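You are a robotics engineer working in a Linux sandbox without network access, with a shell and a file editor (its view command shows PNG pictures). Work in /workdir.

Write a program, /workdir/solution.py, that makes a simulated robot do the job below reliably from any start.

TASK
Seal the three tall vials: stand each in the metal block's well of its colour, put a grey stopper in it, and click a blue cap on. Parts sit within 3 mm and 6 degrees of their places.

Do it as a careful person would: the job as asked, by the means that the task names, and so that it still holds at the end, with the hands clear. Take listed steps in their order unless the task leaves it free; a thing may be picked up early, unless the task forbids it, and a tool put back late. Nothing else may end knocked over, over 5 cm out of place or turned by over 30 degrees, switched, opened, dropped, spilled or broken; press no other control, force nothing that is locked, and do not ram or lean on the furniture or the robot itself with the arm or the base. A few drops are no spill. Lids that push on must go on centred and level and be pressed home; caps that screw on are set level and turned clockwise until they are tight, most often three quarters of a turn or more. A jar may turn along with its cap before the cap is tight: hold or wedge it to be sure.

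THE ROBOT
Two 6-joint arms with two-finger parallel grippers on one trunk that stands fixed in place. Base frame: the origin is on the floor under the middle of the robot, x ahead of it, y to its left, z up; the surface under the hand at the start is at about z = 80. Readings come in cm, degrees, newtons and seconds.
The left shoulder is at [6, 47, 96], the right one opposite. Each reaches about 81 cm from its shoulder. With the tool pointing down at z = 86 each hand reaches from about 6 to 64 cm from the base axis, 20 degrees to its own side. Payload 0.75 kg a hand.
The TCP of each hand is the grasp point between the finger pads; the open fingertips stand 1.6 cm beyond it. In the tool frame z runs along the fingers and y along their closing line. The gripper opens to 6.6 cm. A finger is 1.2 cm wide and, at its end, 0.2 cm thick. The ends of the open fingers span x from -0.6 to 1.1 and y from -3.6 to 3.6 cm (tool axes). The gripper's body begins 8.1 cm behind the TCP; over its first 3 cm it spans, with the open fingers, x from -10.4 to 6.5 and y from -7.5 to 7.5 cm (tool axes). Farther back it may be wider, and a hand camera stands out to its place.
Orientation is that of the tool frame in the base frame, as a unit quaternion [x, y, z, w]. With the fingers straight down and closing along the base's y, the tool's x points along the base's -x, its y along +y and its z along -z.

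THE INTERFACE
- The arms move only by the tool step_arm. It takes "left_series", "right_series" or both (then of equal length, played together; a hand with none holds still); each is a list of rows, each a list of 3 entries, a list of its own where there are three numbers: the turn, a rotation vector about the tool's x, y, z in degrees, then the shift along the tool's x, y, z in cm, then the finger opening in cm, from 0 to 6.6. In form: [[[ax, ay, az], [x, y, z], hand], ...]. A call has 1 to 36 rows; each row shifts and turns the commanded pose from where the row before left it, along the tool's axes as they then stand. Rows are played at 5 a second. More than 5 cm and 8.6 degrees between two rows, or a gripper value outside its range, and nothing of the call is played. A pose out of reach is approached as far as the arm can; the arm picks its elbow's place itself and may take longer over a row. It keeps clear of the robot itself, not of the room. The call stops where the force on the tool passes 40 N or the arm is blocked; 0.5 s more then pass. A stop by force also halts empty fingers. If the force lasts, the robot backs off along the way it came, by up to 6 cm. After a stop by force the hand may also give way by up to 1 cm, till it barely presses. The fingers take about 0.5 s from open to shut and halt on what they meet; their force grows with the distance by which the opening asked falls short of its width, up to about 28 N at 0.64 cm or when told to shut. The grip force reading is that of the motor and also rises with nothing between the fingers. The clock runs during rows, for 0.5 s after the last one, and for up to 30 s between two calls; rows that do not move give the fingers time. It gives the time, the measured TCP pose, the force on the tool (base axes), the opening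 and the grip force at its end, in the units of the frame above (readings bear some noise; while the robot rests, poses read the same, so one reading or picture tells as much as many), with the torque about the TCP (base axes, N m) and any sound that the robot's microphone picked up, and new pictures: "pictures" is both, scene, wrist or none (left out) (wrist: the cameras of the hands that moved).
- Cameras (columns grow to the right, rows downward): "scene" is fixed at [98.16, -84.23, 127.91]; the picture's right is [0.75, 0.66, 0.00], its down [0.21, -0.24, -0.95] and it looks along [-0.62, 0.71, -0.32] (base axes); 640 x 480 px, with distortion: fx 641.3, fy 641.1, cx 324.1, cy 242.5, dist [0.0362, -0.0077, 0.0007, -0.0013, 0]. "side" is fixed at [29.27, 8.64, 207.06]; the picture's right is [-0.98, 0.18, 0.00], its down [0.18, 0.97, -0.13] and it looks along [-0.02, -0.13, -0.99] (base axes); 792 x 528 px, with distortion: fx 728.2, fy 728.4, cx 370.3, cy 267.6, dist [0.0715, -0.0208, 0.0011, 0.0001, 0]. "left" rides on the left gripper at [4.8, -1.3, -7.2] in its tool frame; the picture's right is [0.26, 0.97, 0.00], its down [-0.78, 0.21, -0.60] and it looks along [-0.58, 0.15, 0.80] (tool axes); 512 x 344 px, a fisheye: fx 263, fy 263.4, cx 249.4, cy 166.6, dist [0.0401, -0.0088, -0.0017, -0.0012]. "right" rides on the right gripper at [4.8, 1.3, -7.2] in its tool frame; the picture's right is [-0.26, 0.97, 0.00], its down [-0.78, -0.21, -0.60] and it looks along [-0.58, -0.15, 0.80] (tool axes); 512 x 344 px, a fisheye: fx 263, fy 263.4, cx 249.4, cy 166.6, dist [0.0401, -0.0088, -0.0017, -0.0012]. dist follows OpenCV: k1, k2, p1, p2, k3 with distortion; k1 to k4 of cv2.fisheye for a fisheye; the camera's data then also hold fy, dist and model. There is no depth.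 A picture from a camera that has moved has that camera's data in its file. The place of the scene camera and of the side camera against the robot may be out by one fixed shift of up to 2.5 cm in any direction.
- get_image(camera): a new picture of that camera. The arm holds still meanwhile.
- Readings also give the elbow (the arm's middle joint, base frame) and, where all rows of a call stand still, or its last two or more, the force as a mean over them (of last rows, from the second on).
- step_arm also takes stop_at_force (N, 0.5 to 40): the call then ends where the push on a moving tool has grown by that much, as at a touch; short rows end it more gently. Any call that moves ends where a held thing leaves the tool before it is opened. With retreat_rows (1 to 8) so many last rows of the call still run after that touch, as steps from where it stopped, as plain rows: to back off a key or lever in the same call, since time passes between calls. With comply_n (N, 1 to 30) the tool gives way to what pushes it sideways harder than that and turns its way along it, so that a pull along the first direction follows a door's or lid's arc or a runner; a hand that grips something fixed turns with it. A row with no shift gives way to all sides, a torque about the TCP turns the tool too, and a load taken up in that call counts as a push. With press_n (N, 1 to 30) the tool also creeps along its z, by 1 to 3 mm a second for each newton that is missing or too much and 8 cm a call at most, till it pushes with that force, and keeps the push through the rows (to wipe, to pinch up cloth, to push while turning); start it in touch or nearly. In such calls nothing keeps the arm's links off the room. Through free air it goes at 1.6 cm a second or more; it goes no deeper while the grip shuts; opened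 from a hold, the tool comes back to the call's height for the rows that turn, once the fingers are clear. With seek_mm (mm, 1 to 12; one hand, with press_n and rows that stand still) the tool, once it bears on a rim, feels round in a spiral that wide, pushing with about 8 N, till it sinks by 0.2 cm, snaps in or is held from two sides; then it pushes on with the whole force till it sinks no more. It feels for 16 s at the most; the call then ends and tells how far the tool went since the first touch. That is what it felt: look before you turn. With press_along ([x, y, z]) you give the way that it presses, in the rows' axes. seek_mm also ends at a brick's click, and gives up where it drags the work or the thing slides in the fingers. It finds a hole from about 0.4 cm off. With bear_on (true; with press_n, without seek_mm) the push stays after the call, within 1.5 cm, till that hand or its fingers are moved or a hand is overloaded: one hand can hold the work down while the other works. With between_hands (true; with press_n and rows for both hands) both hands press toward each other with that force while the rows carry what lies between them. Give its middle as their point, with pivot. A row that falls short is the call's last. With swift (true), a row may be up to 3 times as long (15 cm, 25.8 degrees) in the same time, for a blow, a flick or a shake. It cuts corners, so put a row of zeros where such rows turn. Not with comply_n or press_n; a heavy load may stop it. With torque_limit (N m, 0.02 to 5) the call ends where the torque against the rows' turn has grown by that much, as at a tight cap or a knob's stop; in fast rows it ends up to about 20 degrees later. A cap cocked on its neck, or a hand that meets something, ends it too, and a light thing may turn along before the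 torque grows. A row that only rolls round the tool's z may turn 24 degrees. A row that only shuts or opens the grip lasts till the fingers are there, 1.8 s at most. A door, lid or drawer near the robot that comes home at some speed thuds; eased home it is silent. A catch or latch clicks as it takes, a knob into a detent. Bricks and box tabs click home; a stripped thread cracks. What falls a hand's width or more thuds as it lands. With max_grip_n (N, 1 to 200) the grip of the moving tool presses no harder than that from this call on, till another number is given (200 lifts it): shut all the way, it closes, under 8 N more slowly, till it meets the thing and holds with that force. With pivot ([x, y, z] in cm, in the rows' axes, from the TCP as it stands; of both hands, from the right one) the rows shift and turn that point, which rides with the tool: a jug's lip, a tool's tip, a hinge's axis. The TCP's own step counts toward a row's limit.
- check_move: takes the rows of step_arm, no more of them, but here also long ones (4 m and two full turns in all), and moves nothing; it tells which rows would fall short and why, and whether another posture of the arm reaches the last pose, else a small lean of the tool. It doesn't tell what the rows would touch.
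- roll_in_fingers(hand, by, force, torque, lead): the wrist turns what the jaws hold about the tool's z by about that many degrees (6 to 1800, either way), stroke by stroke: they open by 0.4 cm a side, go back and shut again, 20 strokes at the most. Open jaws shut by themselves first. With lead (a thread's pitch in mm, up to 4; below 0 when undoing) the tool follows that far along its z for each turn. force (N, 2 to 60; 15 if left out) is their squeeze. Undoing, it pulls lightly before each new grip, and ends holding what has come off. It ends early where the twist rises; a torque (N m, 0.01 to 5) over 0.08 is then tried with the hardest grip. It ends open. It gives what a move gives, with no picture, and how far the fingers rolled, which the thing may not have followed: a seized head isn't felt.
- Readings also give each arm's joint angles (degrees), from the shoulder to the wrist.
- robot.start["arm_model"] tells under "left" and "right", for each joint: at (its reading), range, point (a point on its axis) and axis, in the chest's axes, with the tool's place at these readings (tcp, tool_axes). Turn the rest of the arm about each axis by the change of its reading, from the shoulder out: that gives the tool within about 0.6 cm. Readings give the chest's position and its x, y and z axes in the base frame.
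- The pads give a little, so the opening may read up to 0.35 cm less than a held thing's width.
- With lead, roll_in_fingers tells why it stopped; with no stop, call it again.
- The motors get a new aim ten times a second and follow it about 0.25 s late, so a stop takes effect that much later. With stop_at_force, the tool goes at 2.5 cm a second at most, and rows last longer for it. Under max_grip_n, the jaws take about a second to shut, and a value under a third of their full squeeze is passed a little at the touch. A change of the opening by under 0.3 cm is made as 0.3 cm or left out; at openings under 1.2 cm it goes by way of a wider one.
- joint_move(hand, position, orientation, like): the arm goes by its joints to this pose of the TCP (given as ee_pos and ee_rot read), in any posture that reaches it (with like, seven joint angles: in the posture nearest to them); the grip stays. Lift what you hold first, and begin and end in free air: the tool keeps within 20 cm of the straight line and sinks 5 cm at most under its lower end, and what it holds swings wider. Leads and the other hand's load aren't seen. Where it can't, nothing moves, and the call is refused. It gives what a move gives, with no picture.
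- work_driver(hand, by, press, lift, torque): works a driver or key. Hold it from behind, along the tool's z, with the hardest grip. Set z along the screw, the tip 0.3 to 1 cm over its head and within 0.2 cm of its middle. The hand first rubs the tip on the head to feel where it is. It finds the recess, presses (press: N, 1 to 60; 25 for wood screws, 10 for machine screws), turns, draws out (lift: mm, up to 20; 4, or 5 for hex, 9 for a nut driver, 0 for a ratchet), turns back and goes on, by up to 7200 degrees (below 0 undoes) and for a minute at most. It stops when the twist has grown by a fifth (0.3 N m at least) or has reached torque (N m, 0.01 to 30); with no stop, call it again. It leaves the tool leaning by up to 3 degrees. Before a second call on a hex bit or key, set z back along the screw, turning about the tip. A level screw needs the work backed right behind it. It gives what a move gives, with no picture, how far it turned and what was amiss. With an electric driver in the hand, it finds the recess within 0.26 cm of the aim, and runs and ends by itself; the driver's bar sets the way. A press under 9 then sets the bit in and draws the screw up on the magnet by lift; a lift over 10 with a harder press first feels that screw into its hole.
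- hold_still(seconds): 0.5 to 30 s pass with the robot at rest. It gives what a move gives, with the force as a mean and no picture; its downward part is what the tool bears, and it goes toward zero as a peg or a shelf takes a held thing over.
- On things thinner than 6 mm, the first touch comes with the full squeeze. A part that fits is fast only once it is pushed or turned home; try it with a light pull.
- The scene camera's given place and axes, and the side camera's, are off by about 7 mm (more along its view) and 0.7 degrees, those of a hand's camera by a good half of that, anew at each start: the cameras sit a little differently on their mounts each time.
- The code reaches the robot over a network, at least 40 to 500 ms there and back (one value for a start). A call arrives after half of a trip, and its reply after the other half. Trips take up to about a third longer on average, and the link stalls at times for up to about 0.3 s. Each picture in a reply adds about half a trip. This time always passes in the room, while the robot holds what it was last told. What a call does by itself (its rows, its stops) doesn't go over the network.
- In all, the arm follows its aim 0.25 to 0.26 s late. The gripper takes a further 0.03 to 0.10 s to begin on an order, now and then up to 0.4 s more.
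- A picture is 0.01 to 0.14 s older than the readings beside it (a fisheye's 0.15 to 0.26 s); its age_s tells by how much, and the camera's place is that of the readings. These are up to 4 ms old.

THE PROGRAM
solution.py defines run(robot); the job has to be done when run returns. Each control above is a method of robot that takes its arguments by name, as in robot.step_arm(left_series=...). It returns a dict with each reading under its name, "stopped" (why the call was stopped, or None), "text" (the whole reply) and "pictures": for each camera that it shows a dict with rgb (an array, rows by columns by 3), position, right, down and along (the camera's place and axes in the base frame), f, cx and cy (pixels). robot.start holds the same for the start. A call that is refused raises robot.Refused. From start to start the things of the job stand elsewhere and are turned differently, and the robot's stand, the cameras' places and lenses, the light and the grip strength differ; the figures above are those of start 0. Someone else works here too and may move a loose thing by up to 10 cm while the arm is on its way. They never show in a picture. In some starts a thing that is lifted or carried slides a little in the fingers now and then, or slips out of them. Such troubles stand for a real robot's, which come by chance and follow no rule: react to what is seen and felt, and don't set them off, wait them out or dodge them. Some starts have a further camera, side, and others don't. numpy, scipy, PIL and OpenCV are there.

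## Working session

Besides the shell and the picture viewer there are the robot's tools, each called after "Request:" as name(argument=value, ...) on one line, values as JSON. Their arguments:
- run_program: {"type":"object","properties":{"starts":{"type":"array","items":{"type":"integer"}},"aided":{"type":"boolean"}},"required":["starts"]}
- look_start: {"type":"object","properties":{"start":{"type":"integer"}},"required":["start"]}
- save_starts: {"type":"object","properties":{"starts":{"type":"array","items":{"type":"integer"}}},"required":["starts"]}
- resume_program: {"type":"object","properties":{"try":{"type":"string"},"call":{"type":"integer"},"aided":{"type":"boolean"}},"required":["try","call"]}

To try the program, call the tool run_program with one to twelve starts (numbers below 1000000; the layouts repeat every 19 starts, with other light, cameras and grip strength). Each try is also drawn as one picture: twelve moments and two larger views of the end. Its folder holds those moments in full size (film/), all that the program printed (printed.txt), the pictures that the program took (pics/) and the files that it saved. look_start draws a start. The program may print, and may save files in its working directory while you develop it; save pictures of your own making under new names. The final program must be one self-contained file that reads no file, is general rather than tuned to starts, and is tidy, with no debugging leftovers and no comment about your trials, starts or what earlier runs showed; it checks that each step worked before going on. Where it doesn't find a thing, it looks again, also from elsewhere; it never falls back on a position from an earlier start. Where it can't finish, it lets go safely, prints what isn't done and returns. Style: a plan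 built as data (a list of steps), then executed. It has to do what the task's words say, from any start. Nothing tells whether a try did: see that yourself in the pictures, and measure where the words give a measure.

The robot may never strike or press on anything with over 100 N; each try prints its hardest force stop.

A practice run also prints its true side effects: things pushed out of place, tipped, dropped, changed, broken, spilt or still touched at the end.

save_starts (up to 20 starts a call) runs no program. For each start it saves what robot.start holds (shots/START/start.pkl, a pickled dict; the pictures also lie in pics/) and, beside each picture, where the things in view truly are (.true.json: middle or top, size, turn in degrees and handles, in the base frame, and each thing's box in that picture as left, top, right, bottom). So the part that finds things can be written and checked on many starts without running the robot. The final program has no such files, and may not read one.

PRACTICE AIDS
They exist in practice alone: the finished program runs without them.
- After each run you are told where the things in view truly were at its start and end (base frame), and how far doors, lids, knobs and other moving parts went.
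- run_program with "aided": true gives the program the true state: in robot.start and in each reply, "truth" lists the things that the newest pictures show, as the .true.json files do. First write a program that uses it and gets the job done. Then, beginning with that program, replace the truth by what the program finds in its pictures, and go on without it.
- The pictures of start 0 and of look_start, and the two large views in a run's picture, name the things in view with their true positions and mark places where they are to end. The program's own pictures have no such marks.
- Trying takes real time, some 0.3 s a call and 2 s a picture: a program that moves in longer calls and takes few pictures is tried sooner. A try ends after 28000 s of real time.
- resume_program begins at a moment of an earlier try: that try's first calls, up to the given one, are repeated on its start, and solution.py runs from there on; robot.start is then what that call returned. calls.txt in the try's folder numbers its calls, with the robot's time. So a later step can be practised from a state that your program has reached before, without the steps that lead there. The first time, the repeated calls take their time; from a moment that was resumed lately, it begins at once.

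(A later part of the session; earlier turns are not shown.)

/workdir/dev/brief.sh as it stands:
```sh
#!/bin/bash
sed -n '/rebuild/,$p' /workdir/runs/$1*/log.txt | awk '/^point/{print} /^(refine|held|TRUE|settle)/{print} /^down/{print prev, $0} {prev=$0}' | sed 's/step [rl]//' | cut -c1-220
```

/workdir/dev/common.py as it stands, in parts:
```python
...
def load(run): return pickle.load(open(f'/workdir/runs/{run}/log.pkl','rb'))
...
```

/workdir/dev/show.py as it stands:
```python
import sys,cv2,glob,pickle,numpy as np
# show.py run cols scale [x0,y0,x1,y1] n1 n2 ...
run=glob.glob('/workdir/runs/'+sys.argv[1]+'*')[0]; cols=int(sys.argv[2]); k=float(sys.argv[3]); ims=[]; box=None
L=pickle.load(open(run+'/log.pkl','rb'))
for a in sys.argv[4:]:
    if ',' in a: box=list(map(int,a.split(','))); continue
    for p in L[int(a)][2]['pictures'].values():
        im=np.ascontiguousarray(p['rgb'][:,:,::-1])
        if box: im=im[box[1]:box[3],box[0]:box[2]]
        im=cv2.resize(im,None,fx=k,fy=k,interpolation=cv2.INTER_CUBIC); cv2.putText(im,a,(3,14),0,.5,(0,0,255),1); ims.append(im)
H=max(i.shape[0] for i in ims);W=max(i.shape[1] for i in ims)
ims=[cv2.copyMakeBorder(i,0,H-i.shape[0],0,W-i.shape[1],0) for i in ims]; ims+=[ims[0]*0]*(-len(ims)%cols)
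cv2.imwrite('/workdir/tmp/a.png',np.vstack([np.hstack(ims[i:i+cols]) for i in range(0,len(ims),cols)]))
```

View /workdir/start0/pics/000_scene.png

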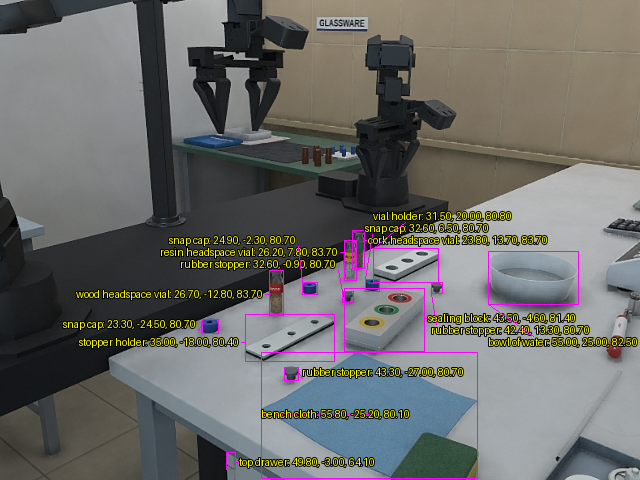

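View /workdir/start0/pics/000_side.png

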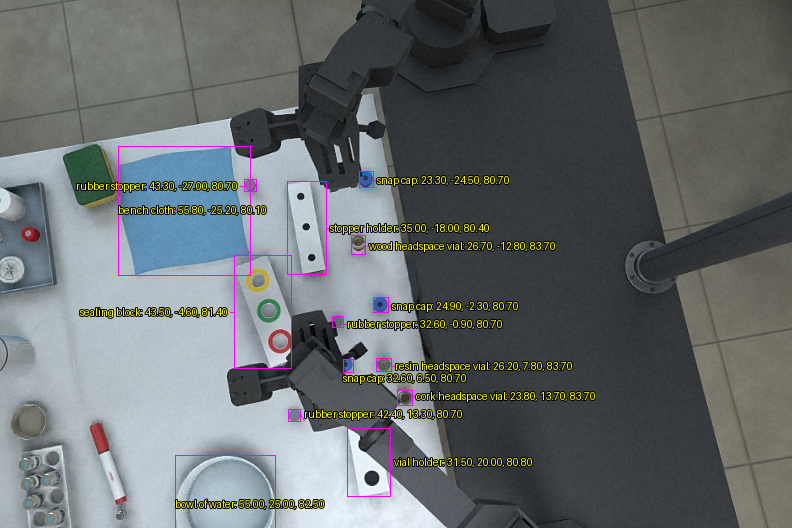

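```bash
cd /workdir && ls runs runs/013* shots/0 shots/0/pics && dev/brief.sh 013 && python3 - <<'E'
import json,glob
f=sorted(glob.glob('/workdir/shots/0/**/*.true.json',recursive=True))
print(f)
T=json.load(open(f[-1]))
for t in (T if isinstance(T,list) else T.get('things',T)): print(t)
E
```

```text
runs:
002_start0
003_start0
003_start14
003_start6
004_start6
005_start6
006_start0
007_start0
008_start0
009_start0
010_start6
011_start0
012_start0
013_start0

runs/013_start0:
calls.txt
film
film.png
log.pkl
log.txt
pics
printed.txt
solution.py

shots/0:
pics
start.pkl

shots/0/pics:
000_left.json
000_left.png
000_left.true.json
000_right.json
000_right.png
000_right.true.json
000_scene.json
000_scene.png
000_scene.true.json
000_side.json
000_side.png
000_side.true.json
refine high vial [0.09 0.08 0.  ] bysize [0.03 0.02 0.16] 0.56 0.79 0.28
refine low vial [0.09 0.12 0.  ] bysize [-0.07 -0.03  0.29] 0.64 0.64 0.36
settle 1 [ 0.01 -0.02 -0.04]
refine there vial [0.07 0.11 0.  ] bysize [-0.04 -0.01  0.13] 0.67 0.67 0.33
point [0.65 0.   1.18]
held gripped vial [ 0.28  0.11 -0.58] axis [0. 0. 1.] 0.49 0.71 0.30
TRUE wood ([26.8, -12.8, 83.8], 0)
held lifted vial [ 0.35  0.18 -0.82] axis [0. 0. 1.] 0.53 0.80 0.32
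TRUE wood ([27.0, -13.0, 86.7], 2)
refine high ring [-0.06  0.01  0.  ] bysize [-0.16 -0.07  0.25] 0.43 0.76 0.14
refine low ring [-0.03  0.    0.  ] bysize [-0.12 -0.06  0.17] 0.77 0.77 0.11
held over vial [ 0.27  0.12 -0.55] axis [0. 0. 1.] 0.54 0.82 0.33
settle 3 [ 0.06 -0.   -0.04]
TRUE wood ([42.5, 0.7, 87.0], 1)
#82  2  [42.97, 0.07, 89.43] F [4.0, 3.6, 1.6] w 2.14 28.1 t 153.2   down 87.70 -> 87.86 [0.14 0.07 0.16] [ 0.37 -0.38  0.89  0.24 -0.47  0.26]
#83  2  [42.83, 0.03, 88.92] F [3.7, 2.7, 2.0] w 2.14 27.7 t 154.2   down 87.40 -> 87.35 [-0.02  0.03 -0.05] [ 0.4  -0.34  0.86  0.07 -0.44  0.48]
#84  2  [42.86, 0.08, 88.66] F [0.2, 1.9, 3.4] w 2.14 27.8 t 155.2   down 87.10 -> 87.08 [-0.01  0.09 -0.02] [-0.04 -0.25  1.36 -0.09 -0.95 -0.03]
#85  2  [42.88, 0.03, 88.3] F [0.4, 2.3, 3.2] w 2.14 28.3 t 156.1   down 86.80 -> 86.72 [-0.    0.05 -0.08] [-0.04 -0.15  1.15 -0.3  -0.53  0.26]
#86  2  [42.87, -0.02, 87.92] F [0.4, 2.8, 3.7] w 2.14 28.4 t 157.1   down 86.50 -> 86.34 [-0.02  0.01 -0.16] [-0.14  0.15  1.07 -0.07 -0.52 -0.08]
#87  2  [42.89, 0.0, 87.35] F [1.9, 4.3, 3.2] w 2.14 27.9 t 158.1   down 86.20 -> 85.77 [-0.02  0.03 -0.43] [-0.16  0.08  1.24  0.02 -0.51 -0.15]
#88  2  [42.92, -0.04, 87.14] F [-6.7, -4.2, 2.0] w 2.14 28.0 t 159.1   down 85.90 -> 85.55 [ 0.01 -0.01 -0.35] [-0.12  0.26  0.27 -0.21  0.06  0.07]
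#89  2  [42.91, -0.03, 87.14] F [-5.4, -8.7, 2.2] w 2.14 27.3 t 160.0   down 85.60 -> 85.56 [-0.   -0.   -0.04] [ 0.35  0.15  0.24 -0.38  0.11  0.75]
#90  2  [43.02, 0.09, 87.16] F [3.7, 3.9, 7.7] w 2.14 27.7 t 161.0   down 85.30 -> 85.58 [0.1  0.14 0.28] [ 0.36  0.14  1.46 -0.21 -0.49  0.49]
#91  2  [43.08, 0.1, 87.11] F [3.9, 4.9, 12.1] w 2.14 28.2 t 162.0   down 85.00 -> 85.54 [0.15 0.18 0.54] [ 0.38  0.76  1.49 -0.1  -0.13  0.44]
TRUE wood ([42.5, 0.9, 84.6], 0)
TRUE wood ([42.5, 0.9, 84.6], 0)
held end vial [ 0.27  0.11 -0.57] axis [ 0. -0.  1.] 0.49 0.75 0.39
TRUE wood ([42.4, 0.8, 84.6], 0)
TRUE wood ([42.4, 0.8, 84.6], 0)
TRUE block ([43.5, -4.6, 81.4], 0)
refine high stopper [-0.    0.02  0.  ] bysize [-0.07 -0.05  0.14] 1.00 1.00 0.13
refine low stopper [-0.    0.02  0.  ] bysize [-0.07 -0.05  0.09] 1.00 1.00 0.11
settle 6 [0.06 0.09 0.09]
refine there stopper [-0.    0.03  0.  ] bysize [-0.07 -0.03  0.07] 1.00 1.00 0.17
point [0.39 0.   1.26]
held gripped stopper [ 0.06 -0.01 -0.14] axis [-0. -0.  1.] 0.61 0.98 0.27
TRUE rubber ([32.5, -0.9, 80.8], 0)
held lifted stopper [ 0.04 -0.01 -0.08] axis [0. 0. 1.] 0.61 1.00 0.27
TRUE rubber ([32.6, -1.1, 83.3], 1)
refine high ring [-0.02  0.    0.  ] bysize [-0.11 -0.07  0.26] 0.29 0.65 0.17
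refine low ring [-0.03  0.    0.  ] bysize [-0.13 -0.08  0.21] 0.59 0.79 0.16
held over stopper [ 0.06 -0.01 -0.15] axis [-0. -0.  1.] 0.59 0.98 0.27
settle 6 [0.09 0.06 0.15]
TRUE rubber ([42.5, 0.8, 89.7], 0)
#130  2  [42.64, -0.03, 91.42] F [3.2, 2.6, 3.0] w 1.73 27.8 t 206.8   down 89.70 -> 89.89 [0.02 0.18 0.19] [ 0.43 -0.38  1.15  0.02 -0.73  0.32]
#131  2  [42.46, -0.23, 90.69] F [3.6, 4.4, 2.0] w 1.73 27.8 t 207.8   down 89.40 -> 89.15 [-0.18 -0.03 -0.25] [-0.06 -0.3   0.63  0.15 -0.48 -0.25]
#132  2  [42.59, -0.26, 90.46] F [-5.9, -7.0, 1.6] w 1.73 28.3 t 208.8   down 89.10 -> 88.92 [-0.05 -0.06 -0.18] [-0.04  0.26  0.02  0.14 -0.44 -0.22]
#133  2  [42.68, -0.16, 90.45] F [-7.7, -8.9, 2.4] w 1.73 28.3 t 209.8   down 88.80 -> 88.91 [0.04 0.05 0.11] [-0.07  0.3   0.13  0.21 -0.46 -0.25]
#134  2  [42.93, 0.05, 90.44] F [6.4, 6.5, 7.9] w 1.73 27.9 t 210.7   down 88.50 -> 88.92 [0.27 0.3  0.42] [ 0.47  0.21  1.17  0.06 -0.19  0.33]
#135  2  [42.98, 0.07, 90.43] F [5.3, 5.1, 9.4] w 1.73 28.3 t 211.7   down 88.20 -> 88.92 [0.32 0.34 0.72] [ 0.46  0.2   1.75  0.29 -0.16  0.13]
#136  2  [42.89, -0.05, 90.41] F [5.1, 4.0, 12.2] w 1.73 28.0 t 212.7   down 87.90 -> 88.91 [0.22 0.24 1.01] [ 0.51  0.79  2.02  0.25 -0.35  0.1 ]
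#137  3  [43.06, 0.0, 90.41] F [2.7, 1.9, 19.0] w 1.73 28.5 t 213.9   down 87.60 -> 88.93 [0.37 0.34 1.33] [ 0.57  1.68  2.61  0.52 -0.45 -0.16]
TRUE rubber ([42.8, 1.1, 88.5], 4)
TRUE wood ([42.6, 1.0, 84.7], 3)
held end stopper [ 0.08  0.01 -0.25] axis [-0. -0.  1.] 0.53 0.87 0.35
TRUE rubber ([42.4, 0.9, 88.2], 0)
TRUE wood ([42.4, 0.9, 84.6], 0)
TRUE block ([43.5, -4.6, 81.4], 0)
refine high cap [-0.01  0.06  0.  ] bysize [-0.03  0.03  0.05] 1.00 1.00 0.18
refine low cap [-0.01  0.05  0.  ] bysize [-0.04  0.01  0.05] 0.99 0.99 0.20
settle 1 [-0.05  0.05  0.01]
refine there cap [-0.02  0.01  0.  ] bysize [-0.04 -0.01  0.02] 0.93 0.93 0.16
point [0.52 0.   1.07]
held gripped cap [-0.05 -0.01 -0.06] axis [ 0. -0.  1.] 0.67 1.00 0.16
TRUE snap ([24.9, -2.2, 80.7], 0)
held lifted cap [-0.07 -0.02 -0.02] axis [0. 0. 1.] 0.68 1.00 0.17
TRUE snap ([25.0, -2.2, 83.7], 1)
refine high ring [-0.01  0.    0.  ] bysize [-0.06 -0.04  0.14] 0.27 0.63 0.22
refine low ring [-0.02  0.    0.  ] bysize [-0.11 -0.07  0.21] 0.47 0.74 0.29
held over cap [-0.04  0.   -0.09] axis [-0. -0.  1.] 0.66 1.00 0.22
settle 3 [0.06 0.03 0.  ]
TRUE snap ([42.5, 0.8, 90.4], 0)
#168  2  [42.81, -0.04, 91.44] F [5.0, 4.3, 2.5] w 2.41 28.4 t 251.6   down 90.00 -> 90.02 [ 0.06 -0.01  0.02] [ 0.27 -0.09  0.19  0.11 -0.22  0.33]
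#169  2  [42.87, 0.03, 91.24] F [2.5, 2.3, 3.7] w 2.41 28.3 t 252.6   down 89.70 -> 89.82 [0.11 0.08 0.12] [ 0.31  0.14  0.62  0.19 -0.51  0.24]
#170  2  [42.81, -0.08, 90.84] F [3.0, 2.2, 2.9] w 2.41 28.0 t 253.6   down 89.40 -> 89.42 [ 0.04 -0.03  0.02] [ 0.39  0.14  0.55  0.15 -0.44  0.34]
#171  2  [42.76, -0.07, 90.43] F [-0.2, -0.3, 3.5] w 2.41 27.3 t 254.6   down 89.10 -> 89.01 [-0.02 -0.01 -0.09] [ 0.37  0.25  0.43  0.22 -0.33  0.3 ]
#172  2  [42.64, -0.1, 90.05] F [-9.2, -9.5, -0.3] w 2.41 27.9 t 255.5   down 88.80 -> 88.62 [-0.15 -0.07 -0.18] [-0.19  0.2  -0.3   0.37 -0.33 -0.51]
#173  2  [42.8, 0.08, 89.97] F [-9.1, -9.5, 0.8] w 2.41 28.0 t 256.5   down 88.50 -> 88.54 [0.01 0.12 0.04] [-0.18  0.11  0.02  0.11 -0.47 -0.39]
#174  2  [42.93, 0.15, 90.0] F [2.1, 4.0, 3.1] w 2.41 28.0 t 257.5   down 88.20 -> 88.56 [0.13 0.2  0.36] [-0.15 -0.34  1.15  0.02 -0.75 -0.21]
#175  2  [43.01, 0.17, 89.99] F [4.6, 7.3, 7.2] w 2.41 28.0 t 258.4   down 87.90 -> 88.56 [0.2  0.24 0.66] [-0.13 -0.16  1.57  0.03 -0.57 -0.26]
#176  3  [43.06, 0.12, 89.88] F [4.3, 4.7, 11.3] w 2.41 27.7 t 259.6   down 87.60 -> 88.46 [0.24 0.22 0.86] [ 0.42  0.47  1.87 -0.13 -0.53  0.33]
#177  3  [43.16, 0.12, 89.84] F [3.5, 1.4, 15.9] w 2.41 27.8 t 260.8   down 87.30 -> 88.44 [0.32 0.27 1.14] [ 0.47  1.37  2.08  0.24 -0.31  0.04]
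#178  3  [43.27, 0.25, 89.71] F [3.3, 4.9, 22.0] w 2.41 28.2 t 262.0   down 87.00 -> 88.32 [0.4  0.46 1.32] [ 0.55  2.4   2.23  0.17  0.27 -0.04]
#179  3  [43.51, 0.53, 89.55] F [6.8, 8.8, 26.7] w 2.41 27.8 t 263.1   down 86.70 -> 88.18 [0.6  0.81 1.48] [ 0.57  3.03  3.28  0.17  0.7  -0.09]
#180  3  [43.0, -0.21, 88.13] F [6.3, 9.0, 23.0] w 2.18 27.9 t 264.3   down 86.40 -> 86.75 [0.05 0.06 0.35] [ 0.06  2.7   2.87  0.21  0.75 -0.39]
#181  3  [43.2, -0.08, 88.01] F [5.6, 5.6, 28.2] w 2.18 28.2 t 265.5   down 86.10 -> 86.64 [0.23 0.23 0.54] [0.65 3.49 3.29 0.04 0.77 0.16]
#182  2  [42.91, -0.44, 86.21] F [7.0, 6.4, 19.4] w 2.24 27.7 t 266.5   down 85.80 -> 84.83 [-0.1  -0.15 -0.97] [ 0.67  2.81  2.82  0.25  0.81 -0.08]
#183  3  [42.88, -0.45, 86.18] F [0.6, 1.3, 14.1] w 2.14 27.8 t 267.7   down 85.50 -> 84.79 [-0.12 -0.19 -0.71] [ 0.16  2.04  1.75 -0.03  1.97 -0.11]
#184  2  [42.87, -0.4, 86.18] F [1.1, -1.0, 12.2] w 2.14 28.7 t 268.6   down 85.20 -> 84.78 [-0.11 -0.16 -0.42] [ 0.72  1.64  1.91 -0.29  1.37  0.51]
#185  2  [42.89, -0.37, 86.18] F [-3.1, -6.8, 18.1] w 2.14 27.8 t 269.6   down 84.90 -> 84.78 [-0.09 -0.13 -0.12] [ 0.75  2.37  1.73 -0.23  0.82  0.45]
#186  2  [42.99, -0.28, 86.09] F [3.0, 2.5, 25.4] w 2.18 27.9 t 270.6   down 84.60 -> 84.70 [-0.01 -0.02  0.1 ] [ 0.8   2.74  2.6  -0.    0.34  0.28]
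#187  2  [43.04, -0.24, 86.03] F [2.1, -2.0, 24.7] w 2.18 27.3 t 271.6   down 84.30 -> 84.65 [0.03 0.04 0.35] [ 0.78  3.36  2.49  0.27  0.31 -0.05]
TRUE snap ([42.6, 1.0, 88.5], 1)
TRUE wood ([42.5, 0.9, 84.6], 1)
held end none
TRUE snap ([42.5, 0.9, 88.5], 0)
TRUE wood ([42.5, 0.9, 84.6], 0)
TRUE block ([43.5, -4.6, 81.4], 0)
['/workdir/shots/0/pics/000_left.true.json', '/workdir/shots/0/pics/000_right.true.json', '/workdir/shots/0/pics/000_scene.true.json', '/workdir/shots/0/pics/000_side.true.json']
{'name': 'sealing block', 'centre': [43.5, -4.6, 81.4], 'size': [18.0, 6.0, 2.8], 'yaw': -79.0, 'tilt': 0, 'foot_top_z': [80.0, 82.8], 'box': [234, 255, 291, 368]}
{'name': 'wood headspace vial', 'centre': [26.7, -12.8, 83.7], 'size': [2.3, 2.3, 7.5], 'yaw': 30.0, 'tilt': 0, 'foot_top_z': [80.0, 87.5], 'box': [351, 235, 365, 254]}
{'name': 'rubber stopper', 'centre': [43.3, -27.0, 80.7], 'size': [1.9, 1.9, 1.4], 'yaw': 95.0, 'tilt': 0, 'foot_top_z': [80.0, 81.4], 'box': [244, 179, 256, 191]}
{'name': 'cork headspace vial', 'centre': [23.8, 13.7, 83.7], 'size': [2.3, 2.3, 7.5], 'yaw': 160.0, 'tilt': 0, 'foot_top_z': [80.0, 87.5], 'box': [397, 390, 412, 405]}
{'name': 'rubber stopper', 'centre': [32.6, -0.9, 80.7], 'size': [1.9, 1.9, 1.4], 'yaw': 77.0, 'tilt': 0, 'foot_top_z': [80.0, 81.4], 'box': [332, 316, 343, 327]}
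{'name': 'resin headspace vial', 'centre': [26.2, 7.8, 83.7], 'size': [2.3, 2.3, 7.5], 'yaw': 40.0, 'tilt': 0, 'foot_top_z': [80.0, 87.5], 'box': [376, 358, 391, 371]}
{'name': 'rubber stopper', 'centre': [42.4, 13.3, 80.7], 'size': [1.9, 1.9, 1.4], 'yaw': 31.0, 'tilt': 0, 'foot_top_z': [80.0, 81.4], 'box': [288, 409, 300, 421]}
{'name': 'snap cap', 'centre': [32.6, 6.5, 80.7], 'size': [2.6, 2.6, 1.4], 'yaw': 54.0, 'tilt': 0, 'foot_top_z': [80.0, 81.4], 'box': [343, 359, 353, 372]}
{'name': 'snap cap', 'centre': [23.3, -24.5, 80.7], 'size': [2.6, 2.6, 1.4], 'yaw': -64.0, 'tilt': 0, 'foot_top_z': [80.0, 81.4], 'box': [359, 171, 373, 187]}
{'name': 'snap cap', 'centre': [24.9, -2.3, 80.7], 'size': [2.6, 2.6, 1.4], 'yaw': 113.0, 'tilt': 0, 'foot_top_z': [80.0, 81.4], 'box': [373, 297, 388, 312]}
{'name': 'vial holder', 'centre': [31.5, 20.0, 80.8], 'size': [16.0, 5.0, 1.6], 'yaw': -90.0, 'tilt': 0, 'foot_top_z': [80.0, 81.6], 'box': [347, 428, 390, 496]}
{'name': 'stopper holder', 'centre': [35.0, -18.0, 80.4], 'size': [16.0, 4.0, 0.8], 'yaw': -90.0, 'tilt': 0, 'foot_top_z': [80.0, 80.8], 'box': [287, 181, 326, 274]}
{'name': 'bowl of water', 'centre': [55.0, 25.0, 82.5], 'size': [15.6, 15.2, 5.1], 'yaw': -90.0, 'tilt': 0, 'foot_top_z': [80.0, 85.1], 'box': [175, 455, 275, 548]}
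{'name': 'top drawer', 'centre': [49.8, -3.0, 64.1], 'handles': [[26.2, -3.0, 65.3]], 'moves': 'slides', 'axis': [-1.0, 0.0, 0.0], 'now': 0.0, 'shut_open': [0.0, 44.5]}
{'name': 'bench cloth', 'centre': [55.8, -25.2, 80.1], 'corners': [[65.4, -34.9, 80.1], [65.3, -15.1, 80.1], [45.5, -15.2, 80.1], [45.6, -34.9, 80.1]], 'top_z': 80.2, 'own_corners': [[45.5, -15.2, 80.1], [45.6, -34.9, 80.1], [65.4, -34.9, 80.1], [65.3, -15.1, 80.1]], 'lies_open': 1.0, 'box': [118, 146, 250, 275]}
```

```bash
cd /workdir && cat > dev/layouts.py <<'E'
import json,glob,numpy as np
def layout(s):
    seen={}
    for f in sorted(glob.glob(f'/workdir/shots/{s}/pics/*.true.json')):
        T=json.load(open(f))
        for t in (T if isinstance(T,list) else T.get('things',T)):
            if 'centre' in t: seen[(t['name'],tuple(t['centre']))]=t
    return list(seen.values())
if __name__=='__main__':
    names=set()
    for s in range(19):
        L=layout(s); names|={t['name'] for t in L}
        g=lambda k:' '.join('%d,%d'%tuple(np.round(t['centre'][:2]))+('/%d'%t['yaw'] if k in('block','holder') else '') for t in L if k in t['name'])
        print(s,'B',g('block'),'| V',g('headspace'),'| S',g('rubber'),'| C',g('snap'),'| H',g('holder'),'| bowl',g('bowl'),'| cloth',g('cloth'))
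    print(names)
E
python3 dev/layouts.py; python3 - <<'E'
import pickle
s=pickle.load(open('/workdir/shots/0/start.pkl','rb'))
print(s.keys()); print(s['arm_model']['right'])
E
```

```text
0 B 44,-5/-79 | V 27,-13 24,14 26,8 | S 43,-27 33,-1 42,13 | C 33,6 23,-24 25,-2 | H 32,20/-90 35,-18/-90 | bowl 55,25 | cloth 56,-25
1 B 39,-2/16 | V 34,19 54,18 32,9 | S 44,6 52,12 36,-21 | C 52,-25 52,-8 52,-16 | H 45,-18/-90 42,20/-90 | bowl  | cloth 66,-25
2 B 46,19/-97 | V 30,45 38,18 44,46 | S 47,-4 29,-6 33,-5 | C 29,3 37,11 28,23 | H 40,-3/-90 36,35/-90 | bowl  | cloth 61,-10
3 B 54,-8/-102 | V 32,-10 34,-3 52,14 | S 52,-26 32,-31 50,-31 | C 43,-8 43,-1 38,-17 | H 42,15/-90 45,-23/-90 | bowl  | cloth 66,-30
4 B 52,-9/4 | V 39,4 50,21 51,8 | S 36,-24 38,-12 39,-16 | C 38,-2 47,0 33,-2 | H 42,15/-90 45,-23/-90 | bowl 65,20 | cloth 66,-30
5 B 46,-3/-105 | V 44,11 32,2 38,28 | S 33,-2 31,-12 44,-22 | C 30,-29 37,2 49,-18 | H 36,15/-90 40,-23/-90 | bowl 60,20 | cloth 61,-30
6 B 40,18/-84 | V 22,28 39,39 38,32 | S 28,21 29,-5 28,4 | C 42,6 42,-6 25,9 | H 35,-3/-90 32,35/-90 | bowl 55,40 | cloth 56,-10
7 B 43,5/-93 | V 30,9 35,10 40,18 | S 26,17 24,-4 36,4 | C 41,-23 43,-14 30,2 | H 35,-13/-90 32,25/-90 | bowl 55,30 | cloth 56,-20
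8 B 42,11/105 | V 30,8 26,19 39,36 | S 24,-7 42,26 41,-1 | C 25,14 34,8 27,-2 | H 35,-8/-90 32,30/-90 | bowl 55,35 | cloth 56,-15
9 B 37,6/-91 | V 39,24 48,19 48,28 | S 29,-8 47,-22 48,-17 | C 30,1 30,-16 45,1 | H 40,-13/-90 35,25/-102 | bowl  | cloth 61,-20
10 B 41,13/-15 | V 35,31 49,33 48,40 | S 53,21 53,-6 38,-2 | C 36,-7 54,13 51,3 | H 45,-8/-90 42,30/-90 | bowl 65,35 | cloth 66,-15
11 B 46,16/99 | V 26,28 34,-4 44,35 | S 33,8 34,16 34,-14 | C 41,4 28,-4 46,-7 | H 40,-8/-90 36,30/-90 | bowl 60,35 | cloth 61,-15
12 B 49,2/76 | V 33,-6 33,0 43,15 | S 27,-4 34,-21 28,-12 | C 39,2 36,7 48,-26 | H 36,20/-90 40,-18/-90 | bowl 60,25 | cloth 
13 B 43,-1/-86 | V 29,-1 25,20 28,6 | S 25,0 31,-20 35,-1 | C 41,15 42,-21 26,-24 | H 32,20/-90 35,-18/-90 | bowl 55,25 | cloth 56,-25
14 B 49,-1/-102 | V 48,19 34,4 48,30 | S 30,2 26,-16 31,-11 | C 27,8 36,-5 48,-24 | H 40,-18/-90 36,20/-90 | bowl 60,25 | cloth 61,-25
15 B 52,11/-97 | V 52,38 34,36 35,14 | S 45,4 33,-9 34,-3 | C 43,18 38,7 54,-11 | H 42,30/-90 45,-8/-90 | bowl  | cloth 
16 B 58,5/-92 | V 40,18 39,32 41,-2 | S 44,-10 43,11 57,-11 | C 56,-19 39,7 39,-13 | H 46,25/-90 50,-13/-90 | bowl  | cloth 
17 B 43,3/177 | V 27,-1 24,23 26,11 | S 40,-23 27,-7 41,-18 | C 37,10 29,-12 26,-21 | H 32,25/-90 35,-13/-90 | bowl 55,30 | cloth 56,-20
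18 B 41,2/167 | V 25,33 24,11 26,24 | S 28,6 26,-8 29,-23 | C 42,17 28,-15 43,-11 | H 32,25/-90 35,-13/-90 | bowl 55,30 | cloth 56,-20
{'marker pen', 'bench cloth', 'vial holder', 'stopper holder', 'cork headspace vial', 'snap cap', 'top drawer', 'sponge', 'tare key', 'sealing block', 'wood headspace vial', 'balance power key', 'bowl of water', 'rubber stopper', 'resin headspace vial'}
dict_keys(['stopped', 'text', 'clock', 'left_ee_pos', 'left_ee_rot', 'left_contact_force', 'left_moment', 'left_width', 'left_grip_force', 'left_joint angles', 'left_elbow', 'right_ee_pos', 'right_ee_rot', 'right_contact_force', 'right_moment', 'right_width', 'right_grip_force', 'right_joint angles', 'right_elbow', 'chest position', 'chest axes', 'pictures', 'arm_model'])
{'at': [48.95, -2.47, 0.0, 78.75, 0.12, 104.91, 48.72], 'range': [[-175.0, 175.0], [-104.0, 70.0], [0.0, 0.0], [2.0, 178.0], [-175.0, 175.0], [-105.0, 126.0], [-175.0, 175.0]], 'point': [[6.0, -47.0, -4.81], [6.0, -47.0, 0.0], [6.0, -47.0, 0.0], [9.06, -43.49, 30.23], [21.82, -28.83, 34.97], [28.2, -21.51, 37.34], [28.04, -21.66, 26.87]], 'axis': [[0.0, 0.0, 1.0], [-0.7542, 0.6567, 0.0], [0.0, 0.0, 0.0], [-0.7542, 0.6567, 0.0], [0.6379, 0.7327, 0.2371], [-0.7545, 0.6563, 0.0021], [-0.0152, -0.0144, -0.9998]], 'slides': [False, False, False, False, False, False, False], 'tcp': [27.9, -21.79, 17.37], 'tool_axes': [[-0.9999, -0.0037, 0.0145], [-0.0039, 0.9999, -0.0143], [-0.0145, -0.0144, -0.9998]]}
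```

```bash
cd /workdir && ls runs/013_start0/film | head -20; tail -30 runs/013_start0/printed.txt; python3 - <<'E'
import cv2
im=cv2.imread('/workdir/runs/013_start0/film.png'); print(im.shape)
E
```

```text
00_0s.png
01_19s.png
02_41s.png
03_65s.png
04_84s.png
05_107s.png
06_124s.png
07_148s.png
08_174s.png
09_205s.png
10_241s.png
11_280s.png
(1000, 1280, 3)
```

```bash
cd /workdir && cat dev/t18.py && python3 dev/show.py 013 3 1.0 76 80 92 128 138 166 2>/dev/null; python3 - <<'E'
import pickle
L=pickle.load(open('/workdir/runs/013_start0/log.pkl','rb'))
print([n for n,(a,k,r) in enumerate(L) if r.get('pictures')][28:])
print([(n,r['heard']) for n,(a,k,r) in enumerate(L) if r.get('heard')])
print(L[100][2].keys()); print(L[177][2]['text'])
E
```

```text
from common import *
def series(run,h):
    L=load(run)
    class Rb: start=L[0][2]
    a=Arm(Rb,h,Survey()); p,R=a.aim; out=[]
    for name,kw,r in L[1:]:
        if h+'_series' not in kw: continue
        for rv,sh,w in kw[h+'_series']: p=p+R@sh; R=R@turn(np.radians(rv))
        a.read(r)
        if r['stopped'] or 'out of reach' in r['text']: p,R=a.chain.forward(a.q)[:2]
        a.aim=(p,R); x,_,ax,pt=a.chain.forward(a.q)
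        tau=-(np.cross(ax,x-pt)@a.force/100+ax@np.array(r[h+'_moment']))
        out.append((np.degrees(a.lead()),tau,np.r_[0,weight_torques(x,ax,pt),0],len(kw[h+'_series'])))
    return map(np.array,zip(*out))
if __name__=='__main__':
  for run,h in(('013_start0','right'),('011_start0','left'),('010_start6','left'),('010_start6','right')):
    D,T,G,N=series(run,h); print(run,h)
    for j in range(6):
        A=np.c_[T[:,j],np.ones(len(D)),G[:,j]]; x=np.linalg.lstsq(A,D[:,j],rcond=None)[0]
        print('  ',j,'deg/Nm,off,grav',x,'res %.2f'%np.std(A@x-D[:,j]),'tau pct',np.percentile(T[:,j],[0,10,25,50,75,90,100]))
[57, 61, 63, 66, 68, 70, 74, 76, 77, 81, 92, 93, 97, 101, 103, 111, 113, 115, 119, 121, 122, 129, 138, 139, 143, 147, 149, 152, 154, 156, 160, 162, 163, 167, 188, 189, 193]
[(178, 'snap')]
dict_keys(['stopped', 'text', 'clock', 'left_ee_pos', 'left_ee_rot', 'left_contact_force', 'left_moment', 'left_width', 'left_grip_force', 'left_joint angles', 'left_elbow', 'right_ee_pos', 'right_ee_rot', 'right_contact_force', 'right_moment', 'right_width', 'right_grip_force', 'right_joint angles', 'right_elbow', "right joints allow a turn about the tool's z of", 'chest position', 'chest axes', 'truth', 'pictures'])
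clock: 260.8
left_ee_pos: [17.89, 50.23, 103.66]
left_ee_rot: [-0.114, 0.993, -0.001, -0.002]
left_contact_force: [-0.1, -0.2, 0.4]
left_moment: [0.03, 0.02, -0.02]
left_width: 6.6
left_grip_force: 0.0
left_joint angles: [-15.2, -46.1, 0.0, 131.2, 0.0, 95.1, -2.1]
left_elbow: [-10.9, 42.4, 121.09]
right_ee_pos: [43.16, 0.12, 89.84]
right_ee_rot: [-0.391, 0.889, 0.134, 0.198]
right_contact_force: [3.5, 1.4, 15.9]
right_moment: [-0.15, 0.05, 0.11]
right_width: 2.41
right_grip_force: 27.8
right_joint angles: [50.6, 35.6, 0.0, 72.6, 4.9, 44.4, 0.4]
right_elbow: [20.21, -29.8, 116.92]
right joints allow a turn about the tool's z of: [170.0, -170.0]
chest position: [-0.02, -0.01, 95.98]
chest axes: [[1.0, 0.0, 0.0002], [0.0, 1.0, 0.0001], [-0.0002, -0.0001, 1.0]]
```

```bash
cd /workdir && python3 dev/show.py 013 3 1.0 68 77 81 97 122 129 143 163 193; cd dev && python3 t18.py
```

```text
013_start0 right
   0 deg/Nm,off,grav [0.39 0.21 0.  ] res 0.21 tau pct [-1.52 -0.72 -0.39 -0.02  0.34  0.69  1.65]
   1 deg/Nm,off,grav [ 0.22  0.35 -0.08] res 0.46 tau pct [-3.23 -1.99 -0.47  0.75  1.97  8.05 17.31]
   2 deg/Nm,off,grav [ 0.22 -1.56  0.53] res 0.38 tau pct [-4.09 -3.3  -2.12  1.29  2.16  5.98 13.21]
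   3 deg/Nm,off,grav [ 0.28  0.08 -0.53] res 0.34 tau pct [-0.37 -0.19 -0.13  0.01  0.13  0.21  0.36]
   4 deg/Nm,off,grav [ 0.08 -0.17 -0.29] res 0.43 tau pct [-2.96 -2.24 -0.97  0.33  0.9   2.14  4.52]
   5 deg/Nm,off,grav [2.53 0.03 0.  ] res 0.31 tau pct [-0.15 -0.09 -0.06  0.03  0.08  0.1   0.2 ]
011_start0 left
   0 deg/Nm,off,grav [0.68 0.15 0.  ] res 0.37 tau pct [-5.24 -2.08 -0.46 -0.08  0.21  0.53  1.09]
   1 deg/Nm,off,grav [ 0.18  0.28 -0.01] res 0.56 tau pct [-9.67 -2.02 -0.71  0.54  3.48 11.92 20.13]
   2 deg/Nm,off,grav [ 0.23  0.23 -0.1 ] res 0.33 tau pct [-9.25 -3.44 -2.36  1.8   4.25  9.7  17.01]
   3 deg/Nm,off,grav [ 0.46 -0.11  0.64] res 0.42 tau pct [-1.1  -0.61 -0.19 -0.01  0.11  0.21  0.45]
   4 deg/Nm,off,grav [0.07 0.14 0.6 ] res 0.40 tau pct [-3.98 -2.29 -1.22  0.53  2.46  3.54  6.14]
   5 deg/Nm,off,grav [ 2.3  -0.01  0.  ] res 0.49 tau pct [-0.21 -0.13 -0.06 -0.02  0.06  0.09  0.15]
010_start6 left
   0 deg/Nm,off,grav [0.46 0.11 0.  ] res 0.32 tau pct [-0.81 -0.6  -0.24  0.05  0.41  0.66  1.04]
   1 deg/Nm,off,grav [ 0.22  0.2  -0.09] res 0.44 tau pct [-2.38 -0.69 -0.25  0.52  1.23  1.64  2.15]
   2 deg/Nm,off,grav [ 0.15 -2.16  0.72] res 0.30 tau pct [-3.35 -2.57 -1.21  0.96  1.43  2.3   2.86]
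   3 deg/Nm,off,grav [ 0.36  0.26 -1.32] res 0.23 tau pct [-0.49 -0.27 -0.14  0.02  0.12  0.24  0.42]
   4 deg/Nm,off,grav [ 0.04  0.01 -2.24] res 0.25 tau pct [-2.54 -1.73 -0.84  0.1   0.34  1.46  2.07]
   5 deg/Nm,off,grav [1.99 0.04 0.  ] res 0.38 tau pct [-0.16 -0.1  -0.06  0.    0.06  0.09  0.15]
010_start6 right
   0 deg/Nm,off,grav [0.23 0.17 0.  ] res 0.39 tau pct [-1.71 -0.42 -0.22  0.02  0.18  0.46  1.28]
   1 deg/Nm,off,grav [ 0.15  0.87 -0.09] res 0.55 tau pct [-3.05 -1.05 -0.61  0.32  1.01  1.55  1.95]
   2 deg/Nm,off,grav [ 0.19 -0.19 -0.01] res 0.33 tau pct [-3.91 -3.09 -2.3   1.13  1.75  2.74  3.55]
   3 deg/Nm,off,grav [ 0.09 -0.44 -0.74] res 0.16 tau pct [-0.44 -0.26 -0.14  0.01  0.12  0.22  0.34]
   4 deg/Nm,off,grav [-0.01  0.14 -0.89] res 0.23 tau pct [-3.01 -1.99 -1.14  0.14  0.64  1.94  2.85]
   5 deg/Nm,off,grav [2.1  0.23 0.  ] res 0.39 tau pct [-0.12 -0.08 -0.04 -0.01  0.04  0.06  0.13]
```

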